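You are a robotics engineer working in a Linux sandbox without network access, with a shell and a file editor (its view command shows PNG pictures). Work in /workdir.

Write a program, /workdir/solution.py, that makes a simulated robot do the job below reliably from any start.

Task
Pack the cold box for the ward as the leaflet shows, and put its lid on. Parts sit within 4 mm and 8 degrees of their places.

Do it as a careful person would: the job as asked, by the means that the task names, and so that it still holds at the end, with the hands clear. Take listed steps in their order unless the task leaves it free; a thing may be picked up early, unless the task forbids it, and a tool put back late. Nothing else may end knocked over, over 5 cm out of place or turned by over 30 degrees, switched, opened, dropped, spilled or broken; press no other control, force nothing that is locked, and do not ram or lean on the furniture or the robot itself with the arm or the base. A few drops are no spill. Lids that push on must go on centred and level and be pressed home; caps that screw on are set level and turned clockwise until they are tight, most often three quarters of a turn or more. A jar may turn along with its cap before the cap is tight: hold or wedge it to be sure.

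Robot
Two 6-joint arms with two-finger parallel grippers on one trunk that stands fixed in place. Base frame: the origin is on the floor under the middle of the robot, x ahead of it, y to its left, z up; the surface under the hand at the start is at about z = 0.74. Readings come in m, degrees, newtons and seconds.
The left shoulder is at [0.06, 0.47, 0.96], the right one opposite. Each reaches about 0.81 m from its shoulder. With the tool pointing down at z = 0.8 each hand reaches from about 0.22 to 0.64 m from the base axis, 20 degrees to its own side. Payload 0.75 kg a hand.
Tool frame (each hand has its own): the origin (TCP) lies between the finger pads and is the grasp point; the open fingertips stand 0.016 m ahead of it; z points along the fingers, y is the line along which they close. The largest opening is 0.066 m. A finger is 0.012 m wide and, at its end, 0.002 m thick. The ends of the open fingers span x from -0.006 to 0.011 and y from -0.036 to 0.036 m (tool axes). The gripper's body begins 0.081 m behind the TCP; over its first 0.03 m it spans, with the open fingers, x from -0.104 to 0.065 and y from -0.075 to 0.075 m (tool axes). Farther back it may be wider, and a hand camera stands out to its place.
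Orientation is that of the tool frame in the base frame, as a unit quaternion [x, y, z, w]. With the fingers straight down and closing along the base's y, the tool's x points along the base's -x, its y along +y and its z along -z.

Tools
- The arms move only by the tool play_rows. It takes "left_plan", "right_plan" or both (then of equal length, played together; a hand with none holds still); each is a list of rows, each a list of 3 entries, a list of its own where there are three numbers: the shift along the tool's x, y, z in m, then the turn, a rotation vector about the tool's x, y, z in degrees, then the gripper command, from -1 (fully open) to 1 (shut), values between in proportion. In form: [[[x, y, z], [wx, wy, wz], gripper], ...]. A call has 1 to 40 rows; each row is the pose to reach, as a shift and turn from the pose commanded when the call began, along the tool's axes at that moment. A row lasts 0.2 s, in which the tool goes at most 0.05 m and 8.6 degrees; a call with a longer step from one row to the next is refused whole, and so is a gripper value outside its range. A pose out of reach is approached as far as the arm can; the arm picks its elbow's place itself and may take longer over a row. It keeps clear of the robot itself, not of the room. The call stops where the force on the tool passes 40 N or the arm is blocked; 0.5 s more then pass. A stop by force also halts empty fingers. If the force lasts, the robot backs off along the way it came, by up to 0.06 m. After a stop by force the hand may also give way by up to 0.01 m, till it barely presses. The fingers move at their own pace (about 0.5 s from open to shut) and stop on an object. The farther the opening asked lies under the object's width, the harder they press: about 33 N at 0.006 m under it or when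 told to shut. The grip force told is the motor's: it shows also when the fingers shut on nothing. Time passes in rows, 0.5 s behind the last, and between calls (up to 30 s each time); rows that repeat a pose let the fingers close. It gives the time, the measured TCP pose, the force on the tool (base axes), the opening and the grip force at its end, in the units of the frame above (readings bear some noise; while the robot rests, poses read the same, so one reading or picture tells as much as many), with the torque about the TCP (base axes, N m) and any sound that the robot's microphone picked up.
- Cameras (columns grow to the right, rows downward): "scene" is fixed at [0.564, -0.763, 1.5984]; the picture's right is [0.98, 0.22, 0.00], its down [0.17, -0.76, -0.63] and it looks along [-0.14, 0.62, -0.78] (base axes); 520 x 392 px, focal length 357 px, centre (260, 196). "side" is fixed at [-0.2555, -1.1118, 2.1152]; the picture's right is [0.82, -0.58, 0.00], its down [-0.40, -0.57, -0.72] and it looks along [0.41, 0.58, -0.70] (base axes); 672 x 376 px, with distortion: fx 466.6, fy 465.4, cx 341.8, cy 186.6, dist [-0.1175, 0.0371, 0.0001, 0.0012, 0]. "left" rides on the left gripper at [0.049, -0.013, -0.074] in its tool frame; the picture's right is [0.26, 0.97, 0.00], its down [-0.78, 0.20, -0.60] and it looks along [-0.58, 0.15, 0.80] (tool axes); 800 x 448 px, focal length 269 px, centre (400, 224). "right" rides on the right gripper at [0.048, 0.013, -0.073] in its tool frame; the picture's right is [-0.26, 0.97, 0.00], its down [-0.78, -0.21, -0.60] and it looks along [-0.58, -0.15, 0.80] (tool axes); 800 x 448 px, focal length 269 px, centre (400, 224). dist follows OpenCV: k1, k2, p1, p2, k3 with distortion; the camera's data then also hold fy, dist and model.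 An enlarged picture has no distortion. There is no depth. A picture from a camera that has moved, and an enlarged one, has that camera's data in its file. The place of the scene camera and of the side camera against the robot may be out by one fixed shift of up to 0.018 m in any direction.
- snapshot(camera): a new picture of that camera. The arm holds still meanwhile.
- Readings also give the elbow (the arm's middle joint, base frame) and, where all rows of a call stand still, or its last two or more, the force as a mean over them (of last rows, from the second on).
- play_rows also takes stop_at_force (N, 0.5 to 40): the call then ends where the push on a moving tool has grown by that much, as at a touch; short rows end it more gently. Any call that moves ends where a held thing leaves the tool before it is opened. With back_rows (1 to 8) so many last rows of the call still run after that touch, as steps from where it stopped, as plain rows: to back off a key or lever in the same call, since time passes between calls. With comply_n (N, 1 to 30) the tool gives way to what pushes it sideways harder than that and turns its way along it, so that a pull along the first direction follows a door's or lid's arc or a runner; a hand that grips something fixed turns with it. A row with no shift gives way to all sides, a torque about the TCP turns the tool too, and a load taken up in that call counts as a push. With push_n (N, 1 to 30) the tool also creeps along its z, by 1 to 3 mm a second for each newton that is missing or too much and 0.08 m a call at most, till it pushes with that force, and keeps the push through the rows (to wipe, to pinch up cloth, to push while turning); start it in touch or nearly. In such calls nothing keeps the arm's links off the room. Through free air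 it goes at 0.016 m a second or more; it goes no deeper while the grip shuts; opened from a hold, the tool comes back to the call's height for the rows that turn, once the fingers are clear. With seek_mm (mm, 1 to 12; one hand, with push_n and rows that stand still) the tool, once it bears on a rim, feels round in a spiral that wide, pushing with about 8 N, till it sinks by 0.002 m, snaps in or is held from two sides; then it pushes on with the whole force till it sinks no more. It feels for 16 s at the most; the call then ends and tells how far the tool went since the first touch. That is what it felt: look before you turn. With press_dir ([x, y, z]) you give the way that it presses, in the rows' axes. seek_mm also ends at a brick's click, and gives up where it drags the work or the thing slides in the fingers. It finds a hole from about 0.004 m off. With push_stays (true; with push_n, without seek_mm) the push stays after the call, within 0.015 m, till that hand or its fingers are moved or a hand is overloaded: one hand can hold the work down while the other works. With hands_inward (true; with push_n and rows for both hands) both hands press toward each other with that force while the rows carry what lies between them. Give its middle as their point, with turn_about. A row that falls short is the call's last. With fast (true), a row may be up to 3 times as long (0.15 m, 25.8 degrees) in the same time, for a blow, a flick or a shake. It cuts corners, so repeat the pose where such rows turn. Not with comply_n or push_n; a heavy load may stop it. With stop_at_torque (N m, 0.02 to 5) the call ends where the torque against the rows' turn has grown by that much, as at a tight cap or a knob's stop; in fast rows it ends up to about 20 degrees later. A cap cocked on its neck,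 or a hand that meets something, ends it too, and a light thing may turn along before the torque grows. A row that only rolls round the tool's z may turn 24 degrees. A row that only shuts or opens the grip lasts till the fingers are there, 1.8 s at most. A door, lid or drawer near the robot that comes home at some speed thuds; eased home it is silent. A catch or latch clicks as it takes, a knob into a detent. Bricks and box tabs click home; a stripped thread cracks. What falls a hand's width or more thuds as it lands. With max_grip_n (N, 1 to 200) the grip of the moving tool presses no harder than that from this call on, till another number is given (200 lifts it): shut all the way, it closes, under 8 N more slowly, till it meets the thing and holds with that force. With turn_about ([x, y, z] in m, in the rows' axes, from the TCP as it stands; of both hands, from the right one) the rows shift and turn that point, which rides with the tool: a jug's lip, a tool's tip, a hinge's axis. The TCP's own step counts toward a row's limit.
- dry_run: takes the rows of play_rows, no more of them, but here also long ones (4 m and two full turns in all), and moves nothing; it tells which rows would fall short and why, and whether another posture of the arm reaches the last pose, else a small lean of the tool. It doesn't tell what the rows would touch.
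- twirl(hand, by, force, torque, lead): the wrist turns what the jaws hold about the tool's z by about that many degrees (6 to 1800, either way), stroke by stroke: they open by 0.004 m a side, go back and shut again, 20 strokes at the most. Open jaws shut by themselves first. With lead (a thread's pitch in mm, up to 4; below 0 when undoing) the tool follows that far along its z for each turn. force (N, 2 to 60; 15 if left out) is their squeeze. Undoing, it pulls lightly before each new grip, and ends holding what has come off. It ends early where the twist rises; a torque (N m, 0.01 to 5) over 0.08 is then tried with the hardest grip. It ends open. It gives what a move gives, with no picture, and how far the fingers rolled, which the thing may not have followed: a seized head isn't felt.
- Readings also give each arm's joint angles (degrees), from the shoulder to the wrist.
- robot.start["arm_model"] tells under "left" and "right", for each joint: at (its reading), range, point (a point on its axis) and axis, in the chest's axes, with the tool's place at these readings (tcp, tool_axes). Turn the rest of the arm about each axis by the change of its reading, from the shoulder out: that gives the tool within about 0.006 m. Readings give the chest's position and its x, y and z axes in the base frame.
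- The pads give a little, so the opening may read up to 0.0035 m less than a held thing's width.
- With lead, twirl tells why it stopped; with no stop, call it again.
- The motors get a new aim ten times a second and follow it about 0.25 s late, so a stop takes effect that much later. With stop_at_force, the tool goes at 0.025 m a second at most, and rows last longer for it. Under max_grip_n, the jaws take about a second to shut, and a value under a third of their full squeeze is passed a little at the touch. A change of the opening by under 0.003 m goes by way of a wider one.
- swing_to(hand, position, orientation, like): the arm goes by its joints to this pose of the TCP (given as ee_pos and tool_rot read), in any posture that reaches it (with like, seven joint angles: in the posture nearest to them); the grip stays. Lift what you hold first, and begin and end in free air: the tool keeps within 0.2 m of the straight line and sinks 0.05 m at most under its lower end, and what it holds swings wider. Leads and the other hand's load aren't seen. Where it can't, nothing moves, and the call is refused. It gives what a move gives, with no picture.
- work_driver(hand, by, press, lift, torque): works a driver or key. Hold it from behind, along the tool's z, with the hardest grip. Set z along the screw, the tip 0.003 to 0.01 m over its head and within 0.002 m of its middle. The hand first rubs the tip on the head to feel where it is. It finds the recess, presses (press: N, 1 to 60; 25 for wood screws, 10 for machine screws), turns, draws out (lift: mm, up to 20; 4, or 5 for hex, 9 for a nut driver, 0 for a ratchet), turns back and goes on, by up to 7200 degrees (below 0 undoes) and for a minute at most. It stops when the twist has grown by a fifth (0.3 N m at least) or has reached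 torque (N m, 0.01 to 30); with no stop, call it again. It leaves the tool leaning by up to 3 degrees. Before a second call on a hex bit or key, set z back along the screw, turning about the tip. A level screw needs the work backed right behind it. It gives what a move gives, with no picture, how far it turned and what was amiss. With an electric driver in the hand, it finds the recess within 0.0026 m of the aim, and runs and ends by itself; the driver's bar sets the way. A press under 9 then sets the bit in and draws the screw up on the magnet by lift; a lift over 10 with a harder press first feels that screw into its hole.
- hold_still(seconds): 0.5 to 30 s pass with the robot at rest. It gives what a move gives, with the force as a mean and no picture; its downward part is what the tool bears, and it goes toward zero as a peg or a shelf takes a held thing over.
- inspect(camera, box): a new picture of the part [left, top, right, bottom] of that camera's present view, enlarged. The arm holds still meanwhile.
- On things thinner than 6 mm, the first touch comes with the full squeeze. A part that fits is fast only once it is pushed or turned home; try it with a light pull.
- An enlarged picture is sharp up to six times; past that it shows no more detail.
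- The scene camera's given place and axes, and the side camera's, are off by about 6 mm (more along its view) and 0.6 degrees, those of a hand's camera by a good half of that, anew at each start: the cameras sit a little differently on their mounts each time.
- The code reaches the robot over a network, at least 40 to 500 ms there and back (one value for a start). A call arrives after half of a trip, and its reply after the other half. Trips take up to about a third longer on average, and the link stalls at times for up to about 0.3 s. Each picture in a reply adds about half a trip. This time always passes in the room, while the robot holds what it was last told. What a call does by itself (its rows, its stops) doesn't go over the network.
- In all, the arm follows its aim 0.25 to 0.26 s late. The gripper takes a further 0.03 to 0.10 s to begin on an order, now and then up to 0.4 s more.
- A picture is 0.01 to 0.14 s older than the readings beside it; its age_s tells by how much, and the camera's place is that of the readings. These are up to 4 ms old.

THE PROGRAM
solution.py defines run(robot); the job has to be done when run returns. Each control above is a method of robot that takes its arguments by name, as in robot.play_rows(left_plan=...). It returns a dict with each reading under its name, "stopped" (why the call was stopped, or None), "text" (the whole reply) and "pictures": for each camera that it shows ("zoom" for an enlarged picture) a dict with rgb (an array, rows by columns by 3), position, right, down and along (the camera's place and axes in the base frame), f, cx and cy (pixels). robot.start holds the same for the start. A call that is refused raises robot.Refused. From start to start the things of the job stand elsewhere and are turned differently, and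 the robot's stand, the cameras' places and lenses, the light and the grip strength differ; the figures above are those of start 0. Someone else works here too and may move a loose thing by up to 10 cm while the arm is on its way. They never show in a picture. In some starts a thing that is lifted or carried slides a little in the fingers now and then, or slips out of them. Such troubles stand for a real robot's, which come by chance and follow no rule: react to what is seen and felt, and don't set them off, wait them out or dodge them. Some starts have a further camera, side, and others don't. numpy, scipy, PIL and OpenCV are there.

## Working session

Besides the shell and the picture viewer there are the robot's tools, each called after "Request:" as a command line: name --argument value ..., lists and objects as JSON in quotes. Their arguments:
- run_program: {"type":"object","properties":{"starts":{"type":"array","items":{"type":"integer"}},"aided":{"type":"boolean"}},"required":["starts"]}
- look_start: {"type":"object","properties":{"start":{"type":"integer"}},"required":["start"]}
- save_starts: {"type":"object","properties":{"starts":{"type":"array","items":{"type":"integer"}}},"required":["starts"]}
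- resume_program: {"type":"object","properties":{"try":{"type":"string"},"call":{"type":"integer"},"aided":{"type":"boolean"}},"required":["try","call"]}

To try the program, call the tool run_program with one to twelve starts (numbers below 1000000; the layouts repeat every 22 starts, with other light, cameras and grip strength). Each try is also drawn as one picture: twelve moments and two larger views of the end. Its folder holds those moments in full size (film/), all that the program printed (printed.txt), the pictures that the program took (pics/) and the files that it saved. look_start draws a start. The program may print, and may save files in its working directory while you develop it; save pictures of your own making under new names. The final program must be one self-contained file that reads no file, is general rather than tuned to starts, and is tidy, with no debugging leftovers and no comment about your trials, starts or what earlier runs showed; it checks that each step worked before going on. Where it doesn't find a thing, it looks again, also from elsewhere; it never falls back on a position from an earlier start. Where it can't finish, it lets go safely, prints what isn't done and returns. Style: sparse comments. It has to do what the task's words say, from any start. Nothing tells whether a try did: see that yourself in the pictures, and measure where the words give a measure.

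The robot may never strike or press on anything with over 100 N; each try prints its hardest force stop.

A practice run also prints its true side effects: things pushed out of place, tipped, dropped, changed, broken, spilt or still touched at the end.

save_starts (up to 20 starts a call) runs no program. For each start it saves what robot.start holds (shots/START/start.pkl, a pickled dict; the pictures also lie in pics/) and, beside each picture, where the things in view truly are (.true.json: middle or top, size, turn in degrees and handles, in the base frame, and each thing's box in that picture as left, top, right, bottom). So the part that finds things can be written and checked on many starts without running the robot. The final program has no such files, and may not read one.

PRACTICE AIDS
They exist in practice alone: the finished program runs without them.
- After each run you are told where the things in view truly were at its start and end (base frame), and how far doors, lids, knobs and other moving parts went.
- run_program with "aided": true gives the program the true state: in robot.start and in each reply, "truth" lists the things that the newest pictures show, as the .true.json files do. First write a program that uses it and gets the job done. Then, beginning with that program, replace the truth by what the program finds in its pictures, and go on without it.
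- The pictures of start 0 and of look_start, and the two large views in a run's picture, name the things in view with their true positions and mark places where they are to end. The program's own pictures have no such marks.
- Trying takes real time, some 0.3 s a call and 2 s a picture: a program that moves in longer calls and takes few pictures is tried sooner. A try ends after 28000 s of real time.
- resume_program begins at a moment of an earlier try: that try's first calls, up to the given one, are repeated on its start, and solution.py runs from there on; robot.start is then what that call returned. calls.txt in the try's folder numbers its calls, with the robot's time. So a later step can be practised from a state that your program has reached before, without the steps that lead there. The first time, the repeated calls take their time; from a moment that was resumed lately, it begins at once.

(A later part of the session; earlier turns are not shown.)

```bash
cd /workdir && ls && cat mk.sh mkfinal.sh && wc -l src/*.py && cat dev/rec.py
```

```text
debug.txt
dev
exp
mk.sh
mkfinal.sh
pics
runs
shots
solution.py
src
start0
tools
view
#!/bin/sh
cd /workdir && cat src/*.py dev/rec.py > solution.py && python3 -c "import solution"
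#!/bin/sh
cd /workdir && cat src/*.py | grep -v 'if DEBUG: DEBUG' > solution.py && python3 -c "import solution"
   186 src/a_geom.py
   255 src/b_vision.py
   254 src/c_parts.py
   354 src/d_arm.py
   252 src/e_scene.py
   334 src/f_plan.py
   506 src/g_job.py
  2141 total


import pickle, time, traceback
LOG, NOTES, REC, LIMIT = [], [], [], 700
NAMES={'cold box':BOX,'cool pack':PACK,'insulin vial':VIAL,'temperature logger':LOGGER,'vial insert':INSERT,'cold box lid':LID}
STATES=[]
OUT=open('debug.txt','w')
def say(*a):
    print('%3d'%REC[0].n,*a,file=OUT,flush=True)
def six(D):
    return '[%s mm %s deg]'%(' '.join('%.1f'%x for x in D[:3,3]*1e3),' '.join('%.1f'%x for x in np.degrees(logm(D[:3,:3]))))
def truth_rel(kind,near):
    """true foot of the part nearest to a point, in the box frame"""
    tr=getattr(REC[0],'truth_',None) or []
    b=[t for t in tr if t['name']=='cold box']; c=[t for t in tr if NAMES.get(t['name']) is kind]
    if not b or not c: return ''
    t=min(c,key=lambda t:norm(np.subtract(t['centre'],near))); B=at(*b[0]['centre'][:2],TABLE,b[0]['yaw'])
    return 'TRUE centre in box %s yaw %d tilt %d'%((xf(inv(B),t['centre'])*1e3).round(0),wrap(t['yaw']-b[0]['yaw']),t['tilt'])
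def DEBUG(what,*a):
    job=REC[1] if len(REC)>1 else None
    if what in('load','box','part'):
        arm,view,F=a[:3]; kind=arm.held.kind if what=='load' else BOX if what=='box' else a[3].kind
        NOTES.append(dict(n=REC[0].n,what=what,kind=kind.name,T=F.T,cam=view.T,count=F.count,share=F.share,opening=view.opening,tool=arm.true(view.q)))
        if what=='load': say('   load',F.count,'%.2f'%F.share,six(inv(arm.hold)@inv(arm.true(view.q))@F.T),'open %.1f'%(view.opening*1e3))
        elif what=='box':
            if F.count: say('   box',F.count,'%.2f'%F.share,six(inv(job.scene.box.T)@F.T))
        elif F.count and norm(a[3].centre-view.eye)<.2: say('   part',kind.name,F.count,'%.2f'%F.share,six(inv(a[3].T)@F.T))
    elif what=='watch':
        view,lid,box,arm=a
        for k,F in((arm.held.kind,lid),(BOX,box)): NOTES.append(dict(n=REC[0].n,what=what,kind=k.name,T=F.T,cam=view.T,count=F.count,share=F.share,opening=view.opening,tool=view.arm.true(view.q)))
        say('   watch',lid.count,'%.2f'%lid.share,box.count,'%.2f'%box.share,six(inv(box.T)@lid.T),'corr',((inv(box.T)@lid.T-inv(job.scene.box.T)@arm.tool@arm.hold)[:3,3]*1e3).round(1))
    elif what=='move':
        m=a[0];k=m.part.kind
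        say('MOVE',k.name,m.arm.side,'at',m.part.centre.round(3),'a%d p%d c%.1f'%(m.index[0],k.pitches[m.index[1]],m.cost),'' if m.target is None else '> %s tilt %d yaw %d'%(m.target[:2,3].round(2),tilt_of(m.target),yaw_of(m.target)),'t=%.0f'%REC[0].t)
    elif what=='boxplan':
        f,fixed=a; say('BOXPLAN',None if f is None else '%s > %s yaw %d, in way %s'%(f[0].arm.side,f[0].target[:2,3].round(2),yaw_of(f[0].target),[p.kind.name for p in f[1]]),'fixed',[p.kind.name for p in fixed])
        STATES.append(dict(n=REC[0].n,parts=[(p.kind.name,p.T.copy(),p.misses.copy(),p.seat and job.plan.seats.index(p.seat),p.in_box) for p in job.scene.parts],bare=job.scene.bare.copy(),errors=[x.errors for x in job.arms],q=[x.q for x in job.arms]))
        pickle.dump(STATES,open('states.pkl','wb'))
    elif what=='grasp': say('  grasp err',six(inv(a[1])@a[0].tool))
    elif what=='down': say('  down',six(inv(a[1])@a[0].tool@a[0].hold))
    elif what=='miss':
        way,aside,why=a; arm=way.arm; B=inv(job.scene.box.T); goal=B@way.place(0,aside); T=B@arm.tool@arm.hold; D=T@inv(goal); D[:3,3]=T[:3,3]-goal[:3,3]
        say('  ',why,six(D),'%.1f'%(way.miss(aside)[0]*1e3),truth_rel(arm.held.kind,xf(arm.tool@arm.hold,(0,0,arm.held.kind.height/2))) if LOG[-1]['call']=='snapshot' else '')
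    elif what=='seated':
        p,view=a; T=p.in_box; e=p.seat.error(T)
        say(' SEATED',p.kind.name,p.seen is view,(xf(T,(0,0,p.kind.height/2))*1e3).round(1),'err %.1f mm %.1f deg'%(e[0]*1e3,e[1]),truth_rel(p.kind,p.centre))
    else: say(what,*a)


class Recorder:
    truth_ = None
    t = 0

    def __init__(self, robot):
        self.robot, self.start, self.Refused, self.n = robot, robot.start, robot.Refused, 0
        REC.append(self)
        self.keep("start", {}, robot.start)

    def keep(self, name, args, r):
        d = {k: v for k, v in r.items() if k not in ("pictures",)}
        d["pictures"] = {c: {k: v for k, v in p.items() if k != "rgb"} for c, p in r.get("pictures", {}).items()}
        LOG.append(dict(call=name, n=self.n, args=args, reply=d, wall=time.time()))
        if "t" in r: self.t = r["t"]
        if r.get("truth"): self.truth_ = r["truth"]
        if r.get("stopped"): say("   STOPPED", r["stopped"])
        for l in r.get('text','').split('\n'):
            if any(w in l for w in('sound','heard','click','thud','seek','push')): say('   TEXT',l[:200])

    def __getattr__(self, name):
        f = getattr(self.robot, name)

        def call(**args):
            if self.n > LIMIT: raise RuntimeError('call budget')
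            r = f(**args)
            self.n += 1
            self.keep(name, args, r)
            return r
        return call


real_run, real_init = run, Job.__init__
def init(self, robot):
    real_init(self, robot); REC.append(self)
Job.__init__ = init


def run(robot):
    np.set_printoptions(precision=4, suppress=True, linewidth=170)
    try:
        real_run(Recorder(robot))
    except Exception:
        print(traceback.format_exc()[-300:]); say(traceback.format_exc())
    finally:
        print('calls',REC[0].n,'t %.0f'%REC[0].t,'cpu %.0f'%time.process_time())
        pickle.dump(LOG, open("log.pkl", "wb")); pickle.dump(NOTES, open("notes.pkl", "wb"))
```

```bash
cd /workdir && cat src/g_job.py
```

```text
# ---------------------------------------------------------------- the job

SURVEY = [(0.46, 0.2, 1.02, -150, -10), (0.46, 0.2, 1.02, -90, -10), (0.3, 0.22, 1.02, -30, 0), (0.52, 0.3, 1.02, 30, 5)]
ORDER = [PACK, INSERT, VIAL, LOGGER, LID]
BULKY = [PACK, INSERT, LID]


class Lowering:
    """Guides a held part down into a seat; sight measures part and box anew and tells whether it could."""

    def __init__(self, scene, arm, seat, turn):
        self.scene, self.arm, self.seat, self.turn = scene, arm, seat, turn

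    def place(self, height, aside=(0, 0)):
        return self.scene.box.T @ at(*aside, height) @ (self.seat.place if height < 0 else self.seat.T) @ self.turn

    def goal(self, height, aside=(0, 0)):
        return self.place(height, aside) @ inv(self.arm.hold)

    def miss(self, aside=(0, 0)):
        """Sideways error of the part's foot, its height over the seat, and that of its highest corner."""
        foot = self.seat.kind.foot
        off = xf(inv(self.place(0, aside)) @ self.arm.tool @ self.arm.hold, foot) - foot
        return norm(off[:, :2], axis=1).max(), off[:, 2].mean(), off[:, 2].max()

    def align(self, sight, height, aside, allowed):
        for _ in range(4):
            self.arm.line(self.goal(height + 0.008, aside), 0.008, lead=0.5)
            seen = sight()
            if DEBUG: DEBUG("miss", self, aside, "align")
            if not seen or self.miss(aside)[0] > 0.014:
                return False
            if self.miss(aside)[0] < allowed:
                return True
        return self.miss(aside)[0] < 2 * allowed

    def enter(self, sight, height, aside, allowed):
        """Passes a gate; if an edge catches and rides up, the next try keeps away from that side."""
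        aside = np.array([aside, 0.0])
        for _ in range(3):
            if not self.align(sight, height, aside, allowed):
                return False
            self.arm.line(self.goal(height - 0.012, aside), 0.004, touching=True, lead=0.3)
            seen = sight()
            if DEBUG: DEBUG("miss", self, aside, "enter")
            _, middle, corner = self.miss()
            if seen and middle < height - 0.0045 and corner < height - 0.0025:
                return True
            if seen and corner - middle > 0.003:
                aside = aside + 0.0018 * unit((inv(self.scene.box.T) @ self.arm.tool @ self.arm.hold)[:2, 2])
            self.arm.relax()
            self.arm.line(raised(self.arm.tool, 0.006 + corner - middle))
        return False

    def elbow_room(self, goal):
        """A sideways step that takes the fingers away from what is close to them at this pose."""
        steps = np.vstack([(0, 0, 0), ring(0.001, 0, 12)])
        room = clearance(xf(shifted(np.array([goal] * len(steps)), steps), hand_points(self.arm.opening)), self.scene.standing())
        return steps[room.argmax()] * (room[0] < 0.0035)

    def sink(self, sight):
        """Goes on down in short steps, and eases off sideways where the part or a finger binds."""
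        arm, ease, binds = self.arm, np.zeros(3), 0
        while binds < 4:
            height = self.miss()[1] - 0.014 if self.miss()[1] > 0.019 else 0.003 if self.miss()[1] > 0.009 else -0.002
            away = self.elbow_room(self.goal(height)) * min(binds + (self.seat.kind is PACK), 3)
            goal = shifted(self.goal(height), ease + away)
            arm.line(goal, 0.005, touching=True, lead=0.5)
            if DEBUG: DEBUG("miss", self, (0, 0), "home")
            if self.miss()[1] < 0.004 and height < 0:
                return
            if self.miss()[1] > height + 0.006:
                binds, ease = binds + 1, ease + 0.001 * unit((goal - arm.tool)[:3, 3] * [1, 1, 0]) * (not away.any())
                arm.relax()
                if self.miss()[1] > 0.009:
                    arm.line(raised(arm.tool, 0.004))
                    sight()

    def lower(self, sight):
        """True with the part down in its seat, or so deep in its guide that it slides home; False with it back above the box."""
        if all(self.enter(sight, *gate) for gate in self.seat.gates):
            self.sink(sight)
            if self.miss()[1] < max(0.007, min(self.seat.gates[-1][0] - 0.008, 0.02)):
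                return True
        self.arm.line(raised(self.arm.tool, self.seat.rise - self.miss()[1]), 0.008)
        return False


class Job:
    def __init__(self, robot):
        self.arms = [Arm(robot, side) for side in ("left", "right")]
        self.scene = Scene(self.arms)
        self.plan = Planner(self.scene)
        self.fumbles = 0

    def other(self, arm):
        return self.arms[arm is self.arms[0]]

    def go(self, arm, q, alone=True):
        if alone:
            self.park(self.other(arm))
        for _ in range(3):
            if arm.swing(self.plan.route(arm, q)):
                return
            arm.line(raised(arm.tool, 0.03))
        raise Stuck("the %s arm is blocked" % arm.side)

    def park(self, arm):
        if np.abs(arm.q - arm.home).max() > 5:
            self.go(arm, arm.home, alone=False)

    def look(self, arm, doubt=0.012):
        view = arm.picture()
        view.load_seen = arm.held is not None and arm.see_load(view, self.scene.solids())
        self.scene.update(view, doubt)
        return view

    def look_at(self, points, span, shun=(), doubt=0.012, **options):
        arm, q = self.plan.viewpoint([a for a in self.arms if a.held is None], points, span, shun, **options)
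        if arm is not None:
            arm.aperture = 0.066
            self.go(arm, q)
            return self.look(arm, doubt)

    # ---- finding things

    def tour(self):
        views = []
        for arm in sorted(self.arms, key=lambda a: -np.abs(a.q - a.home).max()):
            arm.aperture = 0.066
            for q in [arm.solve(arm.station(*s))[0] for s in SURVEY] + [arm.home]:
                self.go(arm, q)
                views.append(arm.picture())
        return views

    def survey(self):
        scene, views = self.scene, self.tour()
        for arm in self.arms:
            arm.find_fingers([v for v in views if v.arm is arm])
        for view in views:
            view.arm.place(view)
        scene.find_box(views)
        if scene.box is None:
            raise Stuck("the cold box was not found")
        for kind in KINDS[1:]:
            scene.search(kind, views)
        for view in views:
            scene.map_ground(view)
        if scene.label_side(views) < 0:
            scene.put_box(scene.box.T @ rot("z", 180))
        for kind in KINDS[1:]:
            self.find(kind)

    def find(self, kind, near=None, views=()):
        """Looks for missing parts of a kind: in pictures at hand, round a point, then all over the table."""
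        scene, views = self.scene, list(views)

        def missing():
            if len(scene.of(kind)) < kind.count and views:
                scene.search(kind, views, fallen=True)
            return len(scene.of(kind)) < kind.count

        points = [] if near is None else [near[:2]] * 3
        points += [(x, y) for y in (0.15, -0.15, 0.45, -0.45) for x in (0.35, 0.62)]
        shun = []
        for x, y in points:
            if not missing():
                return
            area = ring(0.09, TABLE + 0.03, 12, x, y)
            view = self.look_at(area, 0.32, shun if near is not None and len(shun) < 3 else ())
            if view is not None:
                views.append(view)
                shun.append(unit(view.eye - area.mean(0)))
        if missing():
            raise Stuck("a %s was not found" % kind.name)

    def look_again(self, part, views=()):
        if part.kind is BOX:
            return self.find_box_again(0.03)
        self.scene.parts.remove(part)
        self.find(part.kind, part.centre, views)
        found = self.scene.parts[-1]
        if norm(found.centre - part.centre) < 0.01:
            found.misses = part.misses + 0.3

    def find_box_again(self, doubt):
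        box, shun = self.scene.box, []
        for span in (0.3, 0.36, 0.42):
            view = self.look_at(xf(box.T, RIM_POINTS), span, shun, doubt=doubt, slant=20)
            if view is not None and box.seen is view:
                return
            shun += [] if view is None else [unit(view.eye - box.centre)]
        raise Stuck("the cold box is no longer to be seen")

    # ---- taking and leaving

    def take(self, move):
        """Grips a part; False if it is not where it was, or the grip fails."""
        arm, part, kind, scene = move.arm, move.part, move.part.kind, self.scene
        planned, G = part.T, grasp_poses(kind, part.T)[0][move.index]
        gape = move.width + (SLACK, TIGHT)[nearing(G[None], np.array([move.width]), scene.standing([part])).argmin()]
        arm.aperture = min(gape, 0.066)
        self.go(arm, arm.solve(backed(G, APPROACH))[0])
        view = self.look(arm)
        if part not in scene.parts:
            return False
        if part.seen is not view:
            part.misses[move.index] += 1
            self.look_again(part, [view])
            return False
        if max(np.divide(gap(planned, part.T), (0.015, 12))) > 1:
            return False
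        G = grasp_poses(kind, part.T)[0][move.index]
        arrived = arm.line(backed(G, 0.035)) and arm.reach(G)
        if DEBUG: DEBUG("grasp", arm, G, part)
        if arrived:
            before = arm.tool
            arm.grip(0)
            if -0.006 < arm.opening - move.width < 0.003:
                arm.held, arm.pinch, arm.hold_seen = part, xf(kind.grasps[move.index], (PAD_X, 0, 0.005)), False
                arm.hold = kind.squared(inv(before) @ part.T, arm.pinch)
                return True
            arm.grip(gape)
        part.misses[move.index] += 2
        arm.line(backed(arm.tool, APPROACH))
        self.fumbles += 1
        if self.fumbles > 10:
            raise Stuck("the %s cannot be gripped" % kind.name)
        self.look_again(part)
        return False

    def let_go(self, arm, lift):
        arm.relax()
        opening = self.plan.widest(arm)
        part, arm.held = arm.held, None
        part.T = arm.tool @ arm.hold
        arm.grip(opening)
        arm.line(raised(arm.tool, lift), 0.008)

    def set_down(self, arm, target=None):
        """Leaves the held part on the table; if no place will do, where it came from."""
        part = arm.held
        for last in (False, False, False, False, True):
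            if target is None or not np.isfinite(posture(arm, target @ inv(arm.hold), CARRY)):
                target = self.plan.resting_place(arm)
            if target is None or last:
                target = part.T
            self.go(arm, arm.solve(raised(target, CARRY) @ inv(arm.hold))[0])
            self.look(arm)
            if last or clearance(xf(target, part.kind.skin), self.scene.standing()) > 0.01:
                arm.line(raised(target, 0.008) @ inv(arm.hold), lead=0.7)
                arm.line(raised(target, -0.01) @ inv(arm.hold), 0.004, touching=True)
                if DEBUG: DEBUG("down", arm, target)
                if last or xf(arm.tool @ arm.hold, part.kind.points)[:, 2].min() < TABLE + 0.01:
                    self.let_go(arm, CARRY + 0.02)
                    part.T, part.misses = part.kind.levelled(part.T), 0 * part.misses
                    return
                arm.relax()
                arm.line(raised(arm.tool, CARRY))
            self.plan.barred.append(Part(part.kind, target))
            target = None

    def carry_out(self, move):
        arm, part, box = move.arm, move.part, self.scene.box
        if DEBUG: DEBUG("move", move)
        if not self.take(move):
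            return
        in_box = (np.abs(xf(inv(box.T), part.centre)[:2]) < (0.1, 0.07)).all()
        to_rim = TABLE + HOVER - xf(part.T, part.kind.points)[:, 2].min()
        try:
            arm.line(raised(arm.tool, max(to_rim * in_box, CARRY)), 0.008)
            self.look(arm)
            if move.target is not None:
                self.set_down(arm, move.target)
            elif not self.seat(arm):
                self.set_down(arm)
        except Slipped:
            if DEBUG: DEBUG("SLIPPED")
            self.recover(arm)

    def recover(self, arm):
        """Finds a part that has slipped from the hand; if it has slid into a seat, it stays there."""
        part, arm.held = arm.held, None
        part.T = arm.tool @ arm.hold
        arm.grip(self.plan.widest(arm))
        arm.line(raised(arm.tool, CARRY))
        self.look_again(part)
        found = self.scene.parts[-1]
        lies = inv(self.scene.box.T) @ found.T
        for seat in self.plan.free(part.kind) * (part.kind is self.next_kind() and part.kind is not LID):
            if max(np.divide(seat.error(lies), (0.008, 10))) < 1:
                self.packed(found, seat, lies)

    # ---- the box

    def drag(self, move):
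        arm, scene = move.arm, self.scene
        if DEBUG: DEBUG("move", move)
        if not self.take(move):
            return False
        start = scene.box.T
        path = drag_path(start, move.target, 200)[np.rint(199 * ease(int(gap(start, move.target)[0] / 0.01) + 8)).astype(int)]
        try:
            arm.trace(raised(path @ inv(start) @ arm.tool, 0.002), touching=True)
            scene.put_box(arm.tool @ arm.hold)
            self.let_go(arm, 0.06)
        except Slipped:
            arm.held = None
            scene.put_box(arm.tool @ arm.hold)
            arm.line(raised(arm.tool, 0.06))
        scene.calibration.box_moved()
        self.find_box_again(0.03)
        return True

    def bring_box(self):
        """Draws the box to where both hands reach into it, after clearing its way."""
        plan, fixed = self.plan, []
        for _ in range(12):
            found = plan.box_plan(fixed)
            if DEBUG: DEBUG("boxplan", found, fixed)
            if found is None:
                break
            move, in_way = found
            if in_way:
                plan.box_goal, plan.reserved = move.target, [Part(BOX, T) for T in drag_path(self.scene.box.T, move.target)]
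                aside = plan.aside(in_way[0])
                plan.box_goal, plan.reserved = None, []
                if aside is None or not np.isfinite(aside.cost):
                    fixed.append(in_way[0])
                else:
                    self.carry_out(aside)
            else:
                self.drag(move)

    def take_stock(self):
        """Maps the table afresh and thinks the box's place over."""
        self.scene.bare[:], self.plan.barred = 0, []
        for view in self.tour():
            self.scene.map_ground(view)
        self.bring_box()

    # ---- packing

    def seat(self, arm):
        """Lowers the held part into its seat and leaves it there; False if it is still in the hand."""
        scene, part = self.scene, arm.held
        for attempt in range(4):
            seat, turn = self.plan.best_seat(arm)
            if seat is None:
                return False
            way = Lowering(scene, arm, seat, turn)
            sight = self.hover(way, attempt > 1)
            if sight is not None and way.lower(sight):
                break
        else:
            return False
        if part.kind is LID:
            arm.press(18, 2)
        self.let_go(arm, max(seat.rise - 0.035, 0.05))
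        self.packed(part, seat, seat.T @ turn, self.other(arm) if part.kind is LID else arm)
        return True

    def packed(self, part, seat, in_box, witness=None):
        seat.part, part.seat, part.in_box = part, seat, in_box
        self.scene.put_box(self.scene.box.T)
        self.scene.calibration.box_moved()
        self.check(part, [witness and self.look(witness)])

    def hover(self, way, by_feel):
        """Brings the part over its seat; gives the function that measures both, or None if the box is not where it was."""
        arm, scene, over = way.arm, self.scene, way.goal(way.seat.rise)
        kind, watcher = arm.held.kind, functools.cache(lambda: self.watcher(arm))

        def watched(view=None):
            lies = watcher()()
            if lies is not None and kind is LID:
                arm.hold = inv(arm.tool) @ scene.box.T @ lies
            elif lies is not None:
                scene.put_box(arm.tool @ arm.hold @ inv(lies))
                scene.box.seen = view
            return lies is not None

        def sight():
            if kind is LID:
                return watched()
            view = self.look(arm)
            foot = (arm.tool @ arm.hold)[:3, 3]
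            if kind in BULKY and foot[2] > TABLE + RIM - 0.018 and scene.blur(foot) > 0.0014:
                watched(view)
            return view.load_seen or by_feel and arm.hold_seen

        self.go(arm, arm.solve(over)[0] if kind is LID else self.plan.vantage(arm, over))
        first = None if kind is LID else self.look(arm)
        if not (first is not None and first is scene.box.seen or kind in BULKY and watched(first)):
            self.find_box_again(0.03)
        elif max(np.divide(gap(over, way.goal(way.seat.rise)), (0.02, 10))) < 1:
            if way.miss()[0] > 0.02:
                self.go(arm, arm.solve(way.goal(way.seat.rise))[0])
                watcher.cache_clear()
            return sight

    def watcher(self, arm):
        """Brings the other hand's camera to the box; gives a function that measures the held part's pose in the box's frame."""
        scene, helper, kind = self.scene, self.other(arm), arm.held.kind
        walls = xf(scene.box.T, np.vstack([rounded(0.109, 0.079, 0.014, z, n=2) for z in (0.0, RIM)]))
        load = xf(arm.tool @ arm.hold, kind.skin[::len(kind.skin) // 24])
        _, q = self.plan.viewpoint([helper], np.vstack([walls, load]), 0.31, slant=45, keen=2)
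        helper.aperture = 0.066
        self.go(helper, helper.home if q is None else q, alone=False)
        doubts = spread(0.008, 0.008, 1.5, 2) if kind is LID else spread(0.005, 0.001, 0.3, 0.4)
        box = None

        def watch():
            nonlocal box
            view = helper.picture()
            view.blockers += arm.solids(0.012)
            lies, start = inv(scene.box.T) @ arm.tool @ arm.hold, scene.box.T if box is None else box
            cover = moved(start @ lies, kind.solids, 0.008 if box is None else 0.004)
            F = None if box is None else fit([view], BOX, box, spread(0.0007, 0.0003, 0.1, 0.3), cover, 0.004)
            if F is None or F.share < 0.65 and F.total > 20:
                F = fit([view], BOX, start, spread(0.008, 0.005, 1.2, 2), cover, 0.012)
                if not (F.good(0.6, 50) or F.good(0.85, 30)):
                    return None
            box = F.T
            G = best_of(fit([view], kind, box @ lies, doubts, moved(box, BOX.solids), d) for d in (0.005, 0.012))
            if DEBUG: DEBUG("watch", view, G, F, arm)
            return inv(box) @ G.T if G.good(0.6, 35) else None
        return watch

    def check(self, part, views):
        """Makes sure that a packed part sits right, from further sides if need be; if not, it counts as loose again."""
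        scene, seat, shun = self.scene, part.seat, []
        top = xf(part.T, part.kind.points[part.kind.points[:, 2] > 0.45 * part.kind.height])
        part.seen, slant = None, 45 * (part.kind is LID)
        for k in range(3):
            view = views[-1] if k == 0 else self.look_at(top, 0.2 + part.kind.radius, shun, without=[part], slant=slant)
            if view is None:
                continue
            views.append(view)
            shun.append(unit(view.eye - top.mean(0)))
            seen = scene.see_packed(part, view, scene.loads(view))
            if DEBUG: DEBUG("seated", part, view)
            if max(np.divide(seat.error(part.in_box), (0.0048, 7))) < 1 and (seen or scene.shows_top(part, view)):
                return
        seat.part = part.seat = None
        part.misses = 0 * part.misses
        if part.seen is None:
            self.look_again(part, [v for v in views[-1:] if v])

    def review(self):
        """Looks over all that is in the box."""
        view = self.look_at(xf(self.scene.box.T, rounded(0.08, 0.04, 0.01, 0.075, n=2)), 0.24)
        views = [view]
        for part in [p for p in self.scene.parts if p.seat is not None and p.kind is not INSERT]:
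            self.check(part, views)

    def next_kind(self):
        return next((kind for kind in ORDER if self.plan.free(kind)), None)

    def pack(self):
        reviewed, stand, setbacks, idle = False, None, 0, 0
        for _ in range(50):
            kind = self.next_kind()
            if kind is None:
                return
            if stand is None or max(np.divide(gap(stand, self.scene.box.T), (0.03, 15))) > 1:
                self.bring_box()
                stand = self.scene.box.T
            if kind is LID and not reviewed:
                self.review()
                reviewed = self.next_kind() is LID
                continue
            move, free = self.plan.choose(kind), self.plan.free(kind)
            if np.isfinite(move.cost) and idle < 6:
                self.carry_out(move)
                idle = (idle + 1) * (free == self.plan.free(kind))
                continue
            if setbacks == 4:
                raise Stuck("the %s cannot be brought to its place" % kind.name)
            setbacks, idle = setbacks + 1, 0
            self.look_again(move.part)
            self.take_stock()
        if self.next_kind() is not None:
            raise Stuck("the %s would not go into its place" % self.next_kind().name)

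    def withdraw(self):
        for arm in sorted(self.arms, key=lambda a: a.held is None):
            with contextlib.suppress(Stuck, arm.robot.Refused):
                with contextlib.suppress(Slipped):
                    if arm.held is not None:
                        self.set_down(arm)
                arm.held = None
                self.park(arm)


def run(robot):
    job = Job(robot)
    try:
        job.survey()
        job.pack()
        print("The cold box is packed and closed.")
    except (Stuck, robot.Refused) as why:
        print("Stopped: %s. Not in place: %s." % (why, ", ".join(s.kind.name for s in job.plan.seats if s.part is None)))
    job.withdraw()
```

```bash
cd /workdir && cat src/f_plan.py
```

```text
# ---------------------------------------------------------------- planning

APPROACH, HOVER, CARRY = 0.06, RIM + 0.025, 0.04
SLACK, TIGHT, RELEASE = 0.024, 0.011, 0.009
REGRASP = 3.0
RIM_POINTS = lattice(corners((-0.1, -0.07, 0), (0.1, 0.07, RIM + 0.003)), (11, 8, 2))[1::2]
RIM_POINTS = RIM_POINTS[(np.abs(RIM_POINTS[:, :2]) > (0.099, 0.069)).any(1)]


def clearance(P, parts):
    """Least distance from each set of points to the parts, up to 0.04 m."""
    flat = P.reshape(-1, 3)
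    d = np.full(len(flat), 0.04)
    for part in parts:
        near = np.flatnonzero(((flat - part.centre) ** 2).sum(1) < (np.hypot(part.kind.radius, part.kind.height / 2) + 0.04) ** 2)
        d[near] = np.minimum(d[near], distance(xf(inv(part.T), flat[near]), part.kind.slabs))
    return d.reshape(P.shape[:-1]).min(-1)


def crowding(paths, openings, parts, margin, ground=TABLE, least=0.0015):
    """Cost of the nearness of the hand to the parts and the table, for arrays of poses that it passes."""
    c = np.zeros(openings.shape)
    for opening in np.unique(openings):
        some, P = openings == opening, hand_points(opening)
        W = [xf(G[some], P) for G in paths]
        c[some] = np.min([clearance(w, parts) for w in W] + [W[0][:, P[:, 2] < -0.02, 2].min(1) - ground - 0.004], 0)
    return np.where(c < least, np.inf, (2 * np.maximum(1 - c / margin, 0)) ** 2)


def posture(arm, G, rise):
    """Cost of holding something at these tool poses and above them."""
    return arm.strain(G) + 0.5 * arm.strain(raised(G, rise)) + ((180 - tilt_of(G)) / 35) ** 2


def grasp_poses(kind, T):
    """Tool poses for a part, lifted where the fingertips would meet the ground, and what that costs."""
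    G = T @ kind.grasps
    tips = xf(G, TIPS)[..., 2].min(-1) - np.abs(G[..., 2, 1]) * (kind.widths[:, None] + SLACK) / 2
    lift = np.maximum(xf(T, kind.points)[:, 2].min() + 0.002 - tips, 0)
    return raised(G, lift), np.where(np.abs(G[..., 2, 1]) < 0.35, kind.effort + (lift / 0.005) ** 2, np.inf)


def nearing(G, widths, parts):
    """Cost of bringing the hand to these grasps, opened wide and opened only a little."""
    paths = [backed(G, d) for d in (0, 0.02, 0.04, APPROACH)] + [raised(G, CARRY)]
    wide = crowding(paths, widths + SLACK, parts, 0.012)
    narrow, some = np.full(len(G), np.inf), wide > 4
    narrow[some] = 4 + crowding([P[some] for P in paths], widths[some] + TIGHT, parts, 0.012, least=0.0)
    return np.array([wide, narrow])


def table_costs(arm, kind, T, parts=None, only=True):
    """Cost of each grasp for taking a part from this pose or leaving it there; without parts, a quick guess."""
    G, cost = grasp_poses(kind, T)
    ok = np.isfinite(cost) & only & (tilt_of(G) > 120)
    cost = np.where(ok, cost, np.inf)
    cost[ok] += posture(arm, G[ok], CARRY) + 0.3 * arm.strain(backed(G[ok], APPROACH))
    if parts is not None:
        ok = np.isfinite(cost)
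        cost[ok] += nearing(G[ok], (kind.widths[:, None] + 0 * ok)[ok], parts).min(0)
    return cost


def folded(kind, cost):
    """Costs of grasps with the part turned the best of its equal ways."""
    return np.min([np.roll(cost, k * len(cost) // kind.turns, 0) for k in range(kind.turns)], 0)


class Seat:
    """A part's place in the box's frame. Each gate is a narrow entry on the way down to it:
    its height over the place, the sideways offset at which it is passed, and the error allowed there."""

    def __init__(self, kind, place, gates, neighbours, base=None):
        self.kind, self.place, self.gates, self.base, self.part = kind, place, gates, base, None
        self.rise = HOVER - place[2, 3]
        self.ease = np.where(np.abs(kind.pitches) < 46, kind.effort + (np.minimum(kind.pitches, 0) / 20) ** 2, np.inf)
        ok = np.isfinite(self.ease)
        parts = [Part(BOX, np.eye(4))] + [Part(s.kind, s.place) for s in neighbours]
        self.ease[ok] += leaving(place @ kind.grasps[ok], (kind.widths[:, None] + 0 * ok)[ok] + RELEASE, parts)

    @property
    def T(self):
        """The place; one in the insert follows that most of the way, so that it is nudged to the middle."""
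        if self.base is None or self.base.part is None:
            return self.place
        insert = self.base.part.in_box
        return at(*0.7 * xf(insert, (0, 0, FOAM))[:2], 0, 0.7 * yaw_of(insert)) @ self.place

    def costs(self, arm, box):
        cost, ok = self.ease.copy(), np.isfinite(self.ease)
        cost[ok] += posture(arm, box @ self.T @ self.kind.grasps[ok], self.rise)
        return folded(self.kind, cost)

    def error(self, T):
        """How far a pose in the box's frame is from the place, in m and degrees."""
        D, half = min(inv(self.T) @ T, inv(self.place) @ T, key=lambda D: norm(D[:2, 3])), 180 / self.kind.turns
        yaw = 0 if self.kind.turns > 2 else abs((yaw_of(D) + half) % (2 * half) - half)
        return norm((xf(D, self.kind.centre) - self.kind.centre) * [1, 1, 0.6]), max(tilt_of(D), yaw)


def leaving(G, openings, parts, ground=0.0, least=0.0015):
    """Cost of opening the hand this wide at these poses and lifting it."""
    return crowding([raised(G, dz) for dz in (0, 0.01, 0.025)], openings, parts, 0.007, ground, least)


def seats_of_box():
    rim, ribs, level = RIM - FLOOR, RIBS - FLOOR, FLOOR + FOAM - SOCKET
    seats = [Seat(PACK, at(side * 0.078, 0, FLOOR), [(rim, -side * 0.004, 0.003), (ribs, 0, 0.002)], []) for side in (-1, 1)]
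    insert = Seat(INSERT, at(0, 0, FLOOR), [(rim, 0, 0.0025), (ribs, 0, 0.0022)], seats)
    seats.append(insert)
    vials = [Seat(VIAL, at(*xy, level), [], []) for xy in HOLES]
    seats += [Seat(VIAL, v.place, [(SOCKET, 0, 0.0015)], seats + [u for u in vials if u is not v], insert) for v in vials]
    seats.append(Seat(LOGGER, at(*SLOT, level), [(SOCKET, 0, 0.0015)], seats, insert))
    return seats + [Seat(LID, at(0, 0, RIM - PLUG), [(PLUG, 0, 0.0028)], [])]


class Move:
    """Taking a part with one grasp and leaving it at a pose on the table, or with none, in its seat."""

    def __init__(self, arm, part, costs, target=None):
        self.arm, self.part, self.target, self.cost = arm, part, target, costs.min()
        self.index = np.unravel_index(costs.argmin(), costs.shape)
        self.width = part.kind.widths[self.index[0]]


def drag_path(A, B, n=10):
    """Poses of the box on its way: first towards the robot, then sideways and round."""
    turn, way = wrap(yaw_of(B) - yaw_of(A)), (B - A)[:3, 3]
    return np.array([shifted(A @ rot("z", turn * t ** 3), way * [t * (2 - t), t ** 3, 0]) for t in np.linspace(0, 1, n)])


class Planner:
    def __init__(self, scene):
        self.scene, self.arms, self.seats = scene, scene.arms, seats_of_box()
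        self.box_goal, self.reserved, self.barred = None, [], []

    def free(self, kind):
        return [s for s in self.seats if s.kind is kind and s.part is None]

    def seat_costs(self, arm, kind):
        box = self.scene.box.T if self.box_goal is None else self.box_goal
        return np.min([s.costs(arm, box) for s in self.free(kind)], 0)

    def choose(self, kind):
        """The best next move that brings a part of this kind to its seat, or nearer to it."""
        parts = [p for p in self.scene.of(kind) if p.seat is None]
        picks = [(a, p, table_costs(a, kind, p.T, self.scene.standing([p])) + p.misses) for p in parts for a in self.arms]
        moves = [Move(a, p, c + self.seat_costs(a, kind)) for a, p, c in picks]
        if min(m.cost for m in moves) > REGRASP + 2:
            moves += self.stagings(*min(picks, key=lambda x: x[2].min()))
        return min(moves, key=lambda m: m.cost)

    def best_seat(self, arm):
        """The free seat that suits a held part as it sits in the hand, and the part's turn in it."""
        kind, best = arm.held.kind, (np.inf, None, None)
        turns = np.linspace(0, 360, 72 if kind.turns > 2 else kind.turns, endpoint=False)
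        for seat in self.free(kind):
            G = self.scene.box.T @ seat.T @ rot("z", turns) @ inv(arm.hold)
            openings = np.full(len(G), arm.opening + 0.003 + RELEASE)
            cost = leaving(G, openings, self.scene.standing(), TABLE, -0.002) + posture(arm, G, seat.rise)
            best = min(best, (cost.min(), seat, rot("z", turns[cost.argmin()])), key=lambda x: x[0])
        return best[1:]

    def widest(self, arm):
        """How far the hand may open where it is."""
        openings = np.minimum(arm.opening + 0.003 + RELEASE + np.array([0.021, 0.012, 0.005, 0]), 0.066)
        return openings[leaving(np.array([arm.tool] * 4), openings, self.scene.standing(), TABLE - 0.01, -1).argmin()]

    def aside(self, part):
        picks = [(a, part, table_costs(a, part.kind, part.T, self.scene.standing([part])) + part.misses) for a in self.arms]
        return min((m for pick in picks for m in self.stagings(*pick)), key=lambda m: m.cost, default=None)

    def free_spots(self, part, rest):
        """Some points on the bare table, each with the yaws at which a part has room there."""
        room, others = self.scene.room(0), self.scene.standing([part]) + self.reserved + self.barred
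        P, yaws = CELLS[10:42:3, 26:115:4].reshape(-1, 3), np.arange(0, 360, 30)
        for p in P[np.argsort(np.sin(np.arange(len(P)) * 12.9))]:
            W = xf(pose(p) @ rot("z", yaws) @ rest, part.kind.skin)
            ok = (room(W).min(1) > 0.022) & (np.abs(W[..., 1]).max(1) < 0.5)
            if ok.any() and (clearance(W[ok], others) > 0.035).any():
                yield p, yaws[ok][clearance(W[ok], others) > 0.035]

    def resting_place(self, arm):
        """A free place on the table for the held part, as it sits in the hand; one that has swung may come down on an edge."""
        part, best = arm.held, (np.inf, None)
        for extra, rest in enumerate(part.kind.rests):
            for (p, yaws), lean in itertools.product(itertools.islice(self.free_spots(part, rest), 60), (0, -18, 18)):
                T = pose(p) @ rot("z", yaws) @ rest @ inv(arm.hold) @ rot("y", lean) @ arm.hold
                T = raised(T, TABLE - xf(T, part.kind.points)[..., 2].min(-1))
                G = T @ inv(arm.hold)
                cost = posture(arm, G, CARRY) + 6 * extra + abs(lean) / 6
                if cost.min() < best[0]:
                    cost += leaving(G, np.full(len(G), arm.opening + SLACK), self.scene.standing(), TABLE)
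                    best = min(best, (cost.min(), T[cost.argmin()]), key=lambda x: x[0])
        return best[1]

    def stagings(self, arm, part, pick):
        """Moves that leave a part on the table, where it is easier to take it on to its seat."""
        kind, others = part.kind, self.scene.standing([part]) + self.reserved
        if not np.isfinite(pick.min()):
            return []
        stand = np.where(np.abs(kind.pitches) < 53, 2 * REGRASP + (kind.pitches / 35) ** 2, np.inf)
        onward = {a: np.minimum(self.seat_costs(a, kind), stand) for a in self.arms}

        def move(T, parts, after):
            cost = pick + table_costs(arm, kind, T, parts, pick < pick.min() + 6)
            rest = after(T, parts) if np.isfinite(cost.min()) else 0
            return Move(arm, part, cost + rest + REGRASP + 2 * norm(T[:3, 3] - part.T[:3, 3]), T)

        def after(T, parts):
            return min((table_costs(a, kind, T, parts, c < np.inf) + c).min() for a, c in onward.items())

        for rest in kind.rests:
            moves, period = [], 360 // (kind.turns if rest is kind.rests[0] else 1)
            for p, yaws in itertools.islice(self.free_spots(part, rest), 45):
                known = functools.cache(lambda yaw: after(at(*p, yaw) @ rest, None))
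                moves += [move(at(*p, yaw) @ rest, None, lambda *_: known(yaw % period)) for yaw in yaws]
            moves = [move(m.target, others, after) for m in sorted(moves, key=lambda m: m.cost)[:12]]
            if any(np.isfinite(m.cost) for m in moves):
                return moves
        return []

    def box_plan(self, fixed=()):
        """Where to drag the box so that both hands work well in it: (move, parts in the way), or None to leave it."""
        scene, box = self.scene, self.scene.box
        loose = [p for p in scene.standing([box]) if p.seat is None]
        picks = {(a, p): table_costs(a, p.kind, p.T) for a in self.arms for p in loose}
        holds = {a: table_costs(a, BOX, box.T, scene.standing([box])) + box.misses for a in self.arms}
        rough = scene.room(-1e-9)
        outline = lattice(corners((-0.102, -0.072, 0.012), (0.102, 0.072, 0.012)), (15, 11, 1))[:165]

        def work(T):
            total = 0.0
            for seat in (s for s in self.seats if s.part is None):
                costs = {a: seat.costs(a, T) for a in self.arms}
                direct = [(picks[a, p] + costs[a]).min() - min(picks[b, p].min() for b in self.arms)
                          for a in self.arms for p in loose if p.kind is seat.kind and np.isfinite(picks[a, p].min())]
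                total += min(direct + [REGRASP + c.min() for c in costs.values()] + [50])
            return total

        def hemmed_in(T, limit):
            """Parts that are hard to take with the box here, or a little short of here."""
            walls = [Part(BOX, shifted(T, lag * unit((box.T - T)[:3, 3]))) for lag in (0, 0.018)]
            near = [p for p in loose if distance(xf(inv(T), [p.centre]), BOX.slabs)[0] < 0.1]
            return [p for p in near if min(table_costs(a, p.kind, p.T, walls).min() for a in self.arms)
                    > min(picks[a, p].min() for a in self.arms) + limit]

        def clearing(parts):
            return sum(1.5 + 25 * p.kind.radius + 100 * (p in fixed) for p in parts)

        best, least = None, work(box.T) + 20 * len(hemmed_in(box.T, 9)) - 1.5
        for x, y, turn in itertools.product(np.arange(0.3, 0.43, 0.03), np.arange(-0.16, 0.17, 0.04), range(-60, 61, 15)):
            path = drag_path(box.T, at(x, y, TABLE, yaw_of(box.T) + turn))
            swept = xf(path, outline)
            room = rough(swept).min(1)
            if room[-1] < 0.025 or room.min() < min(0.015, room[0]):
                continue
            gaps = [(p, clearance(swept, [p])) for p in loose]
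            in_way = [p for p, c in gaps if c[1:].min() < min(0.018, c[0] - 0.002) or c[-1] < 0.025]
            moves = [Move(a, box, c + 0.5 * table_costs(a, BOX, path[-1], only=np.isfinite(c)), path[-1])
                     for a, c in holds.items()]
            move = min(moves, key=lambda m: m.cost)
            cost = (turn / 45) ** 2 + clearing(in_way) + 0.3 * move.cost
            if cost < least and (cost := cost + work(path[-1])) < least:
                hemmed = [p for p in hemmed_in(path[-1], 5) if p not in in_way]
                if cost + clearing(hemmed) < least:
                    best, least = (move, in_way + hemmed), cost + clearing(hemmed)
        return best

    def margins(self, arm, Q):
        """How far the hand and its load keep from everything at these postures."""
        P = hand_points(max(arm.opening, arm.aperture))
        if arm.held is not None:
            P = np.vstack([P, xf(arm.hold, arm.held.kind.skin)])
        W = xf(arm.true(Q), P)
        other = next(a for a in self.arms if a is not arm)
        parts = self.scene.standing() + ([] if other.held is None else [Part(other.held.kind, other.tool @ other.hold)])
        apart = norm(arm.body(Q)[:, :, None] - other.body(), axis=-1).min((1, 2)) - 0.075
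        far_side = (0.72 + 0.5 * (W[..., 2] - TABLE) - W[..., 0]).min(1)
        return np.min([clearance(W, parts), W[..., 2].min(1) - TABLE - 0.01, apart, far_side,
                       off_plate(arm.true(Q)) - 0.01], 0)

    def route(self, arm, goal):
        """Postures by which the arm gets to a goal posture clear of everything."""
        def above(q):
            Q = arm.solve(raised(np.array([arm.true(q)] * 3), np.array([0.04, 0.09, 0.15])))[0]
            return [[]] + [[x] for x in Q[np.isfinite(strain(Q, 0))]]

        best, most = None, -np.inf
        options = sorted(itertools.product(enumerate(above(arm.q)), enumerate(above(goal))), key=lambda x: x[0][0] + x[1][0])
        detour = above(arm.q)[-1] + [arm.home] + above(goal)[-1] + [goal]
        for stations in [a + b + [goal] for (_, a), (_, b) in options] + [detour]:
            Q = np.array([arm.q] + stations)
            Q = np.vstack([np.linspace(a, b, 3 + int(np.abs(b - a) @ [0.6, 0.6, 0.5, 0.2, 0.25, 0.1])) for a, b in zip(Q, Q[1:])])
            c, p = self.margins(arm, Q), arm.true(Q)[:, :3, 3]
            need = np.min([0.03 + 0 * c] + [c[k] - 0.003 + 0.15 * norm(p - p[k], axis=1) for k in (0, -1)], 0)
            if (c - need).min() >= 0:
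                return stations
            if (c - need).min() > most:
                best, most = stations, (c - need).min()
        return best

    def vantage(self, arm, T):
        """A posture at or near a tool pose from which the camera sees the box's rim past the held part."""
        steps = np.vstack([(0, 0, 0)] + [ring(r, z, 12) for r in (0.05, 0.1, 0.15) for z in (0.01, 0.06)])
        poses = np.array([shifted(T @ rot("y", tilt), d) for tilt in (0, -12, 12) for d in steps])
        cost = 0.3 * arm.strain(poses) + [np.divide(gap(T, U), (0.1, 20)).sum() for U in poses]
        Q, rim, best = arm.solve(poses)[0], xf(self.scene.box.T, RIM_POINTS), (np.inf, None)
        for k in np.argsort(cost):
            if cost[k] < best[0] and (k == 0 or self.margins(arm, Q[k:k + 1])[0] > 0.018):
                blind = max(1 - arm.would_see(Q[k], rim, []).mean() / 0.45, 0)
                best = min(best, (cost[k] + 5 * blind, Q[k]), key=lambda x: x[0])
        return best[1]

    def viewpoint(self, arms, points, span, shun=(), without=(), slant=0, keen=1):
        """An arm and a posture from which its camera sees the points well, from about this far."""
        target, solids, best = points.mean(0), self.scene.solids(without, -0.002), (np.inf, None, None)
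        turns = (rot("z", np.arange(0.0, 360, 15))[:, None] @ DOWN @ rot("y", -np.arange(-25.0, 51, 15))).reshape(-1, 4, 4)
        for arm in arms:
            solids_now = solids + next(a for a in self.arms if a is not arm).solids()
            aims = xf(arm.mount, span * unit(np.array([(u, -0.3, 1.0) for u in (-0.4, 0.0, 0.4)])))
            T = np.vstack([shifted(turns, target - turns[:, :3, :3] @ aim) for aim in aims])
            Q, short = arm.solve(T)
            cost = strain(Q, np.maximum(short - 0.06, 0)) + 20 * short + np.abs(Q - arm.q).max(1) / 150
            sight = unit((T @ arm.mount)[:, :3, 3] - target)
            cost += ((np.degrees(np.arccos(sight[:, 2])) - slant) / 30) ** 2 + sum(3 * (sight @ s > 0.9) for s in shun)
            order = [k for k in np.argsort(cost)[:60] if np.isfinite(cost[k])]
            for k, margin in zip(order, self.margins(arm, Q[order]) if order else []):
                if margin > 0.03 and cost[k] < best[0]:
                    total = cost[k] + 8 * keen * (1 - arm.would_see(Q[k], points, solids_now).mean())
                    best = min(best, (total, arm, Q[k]), key=lambda x: x[0])
        return best[1:]
```

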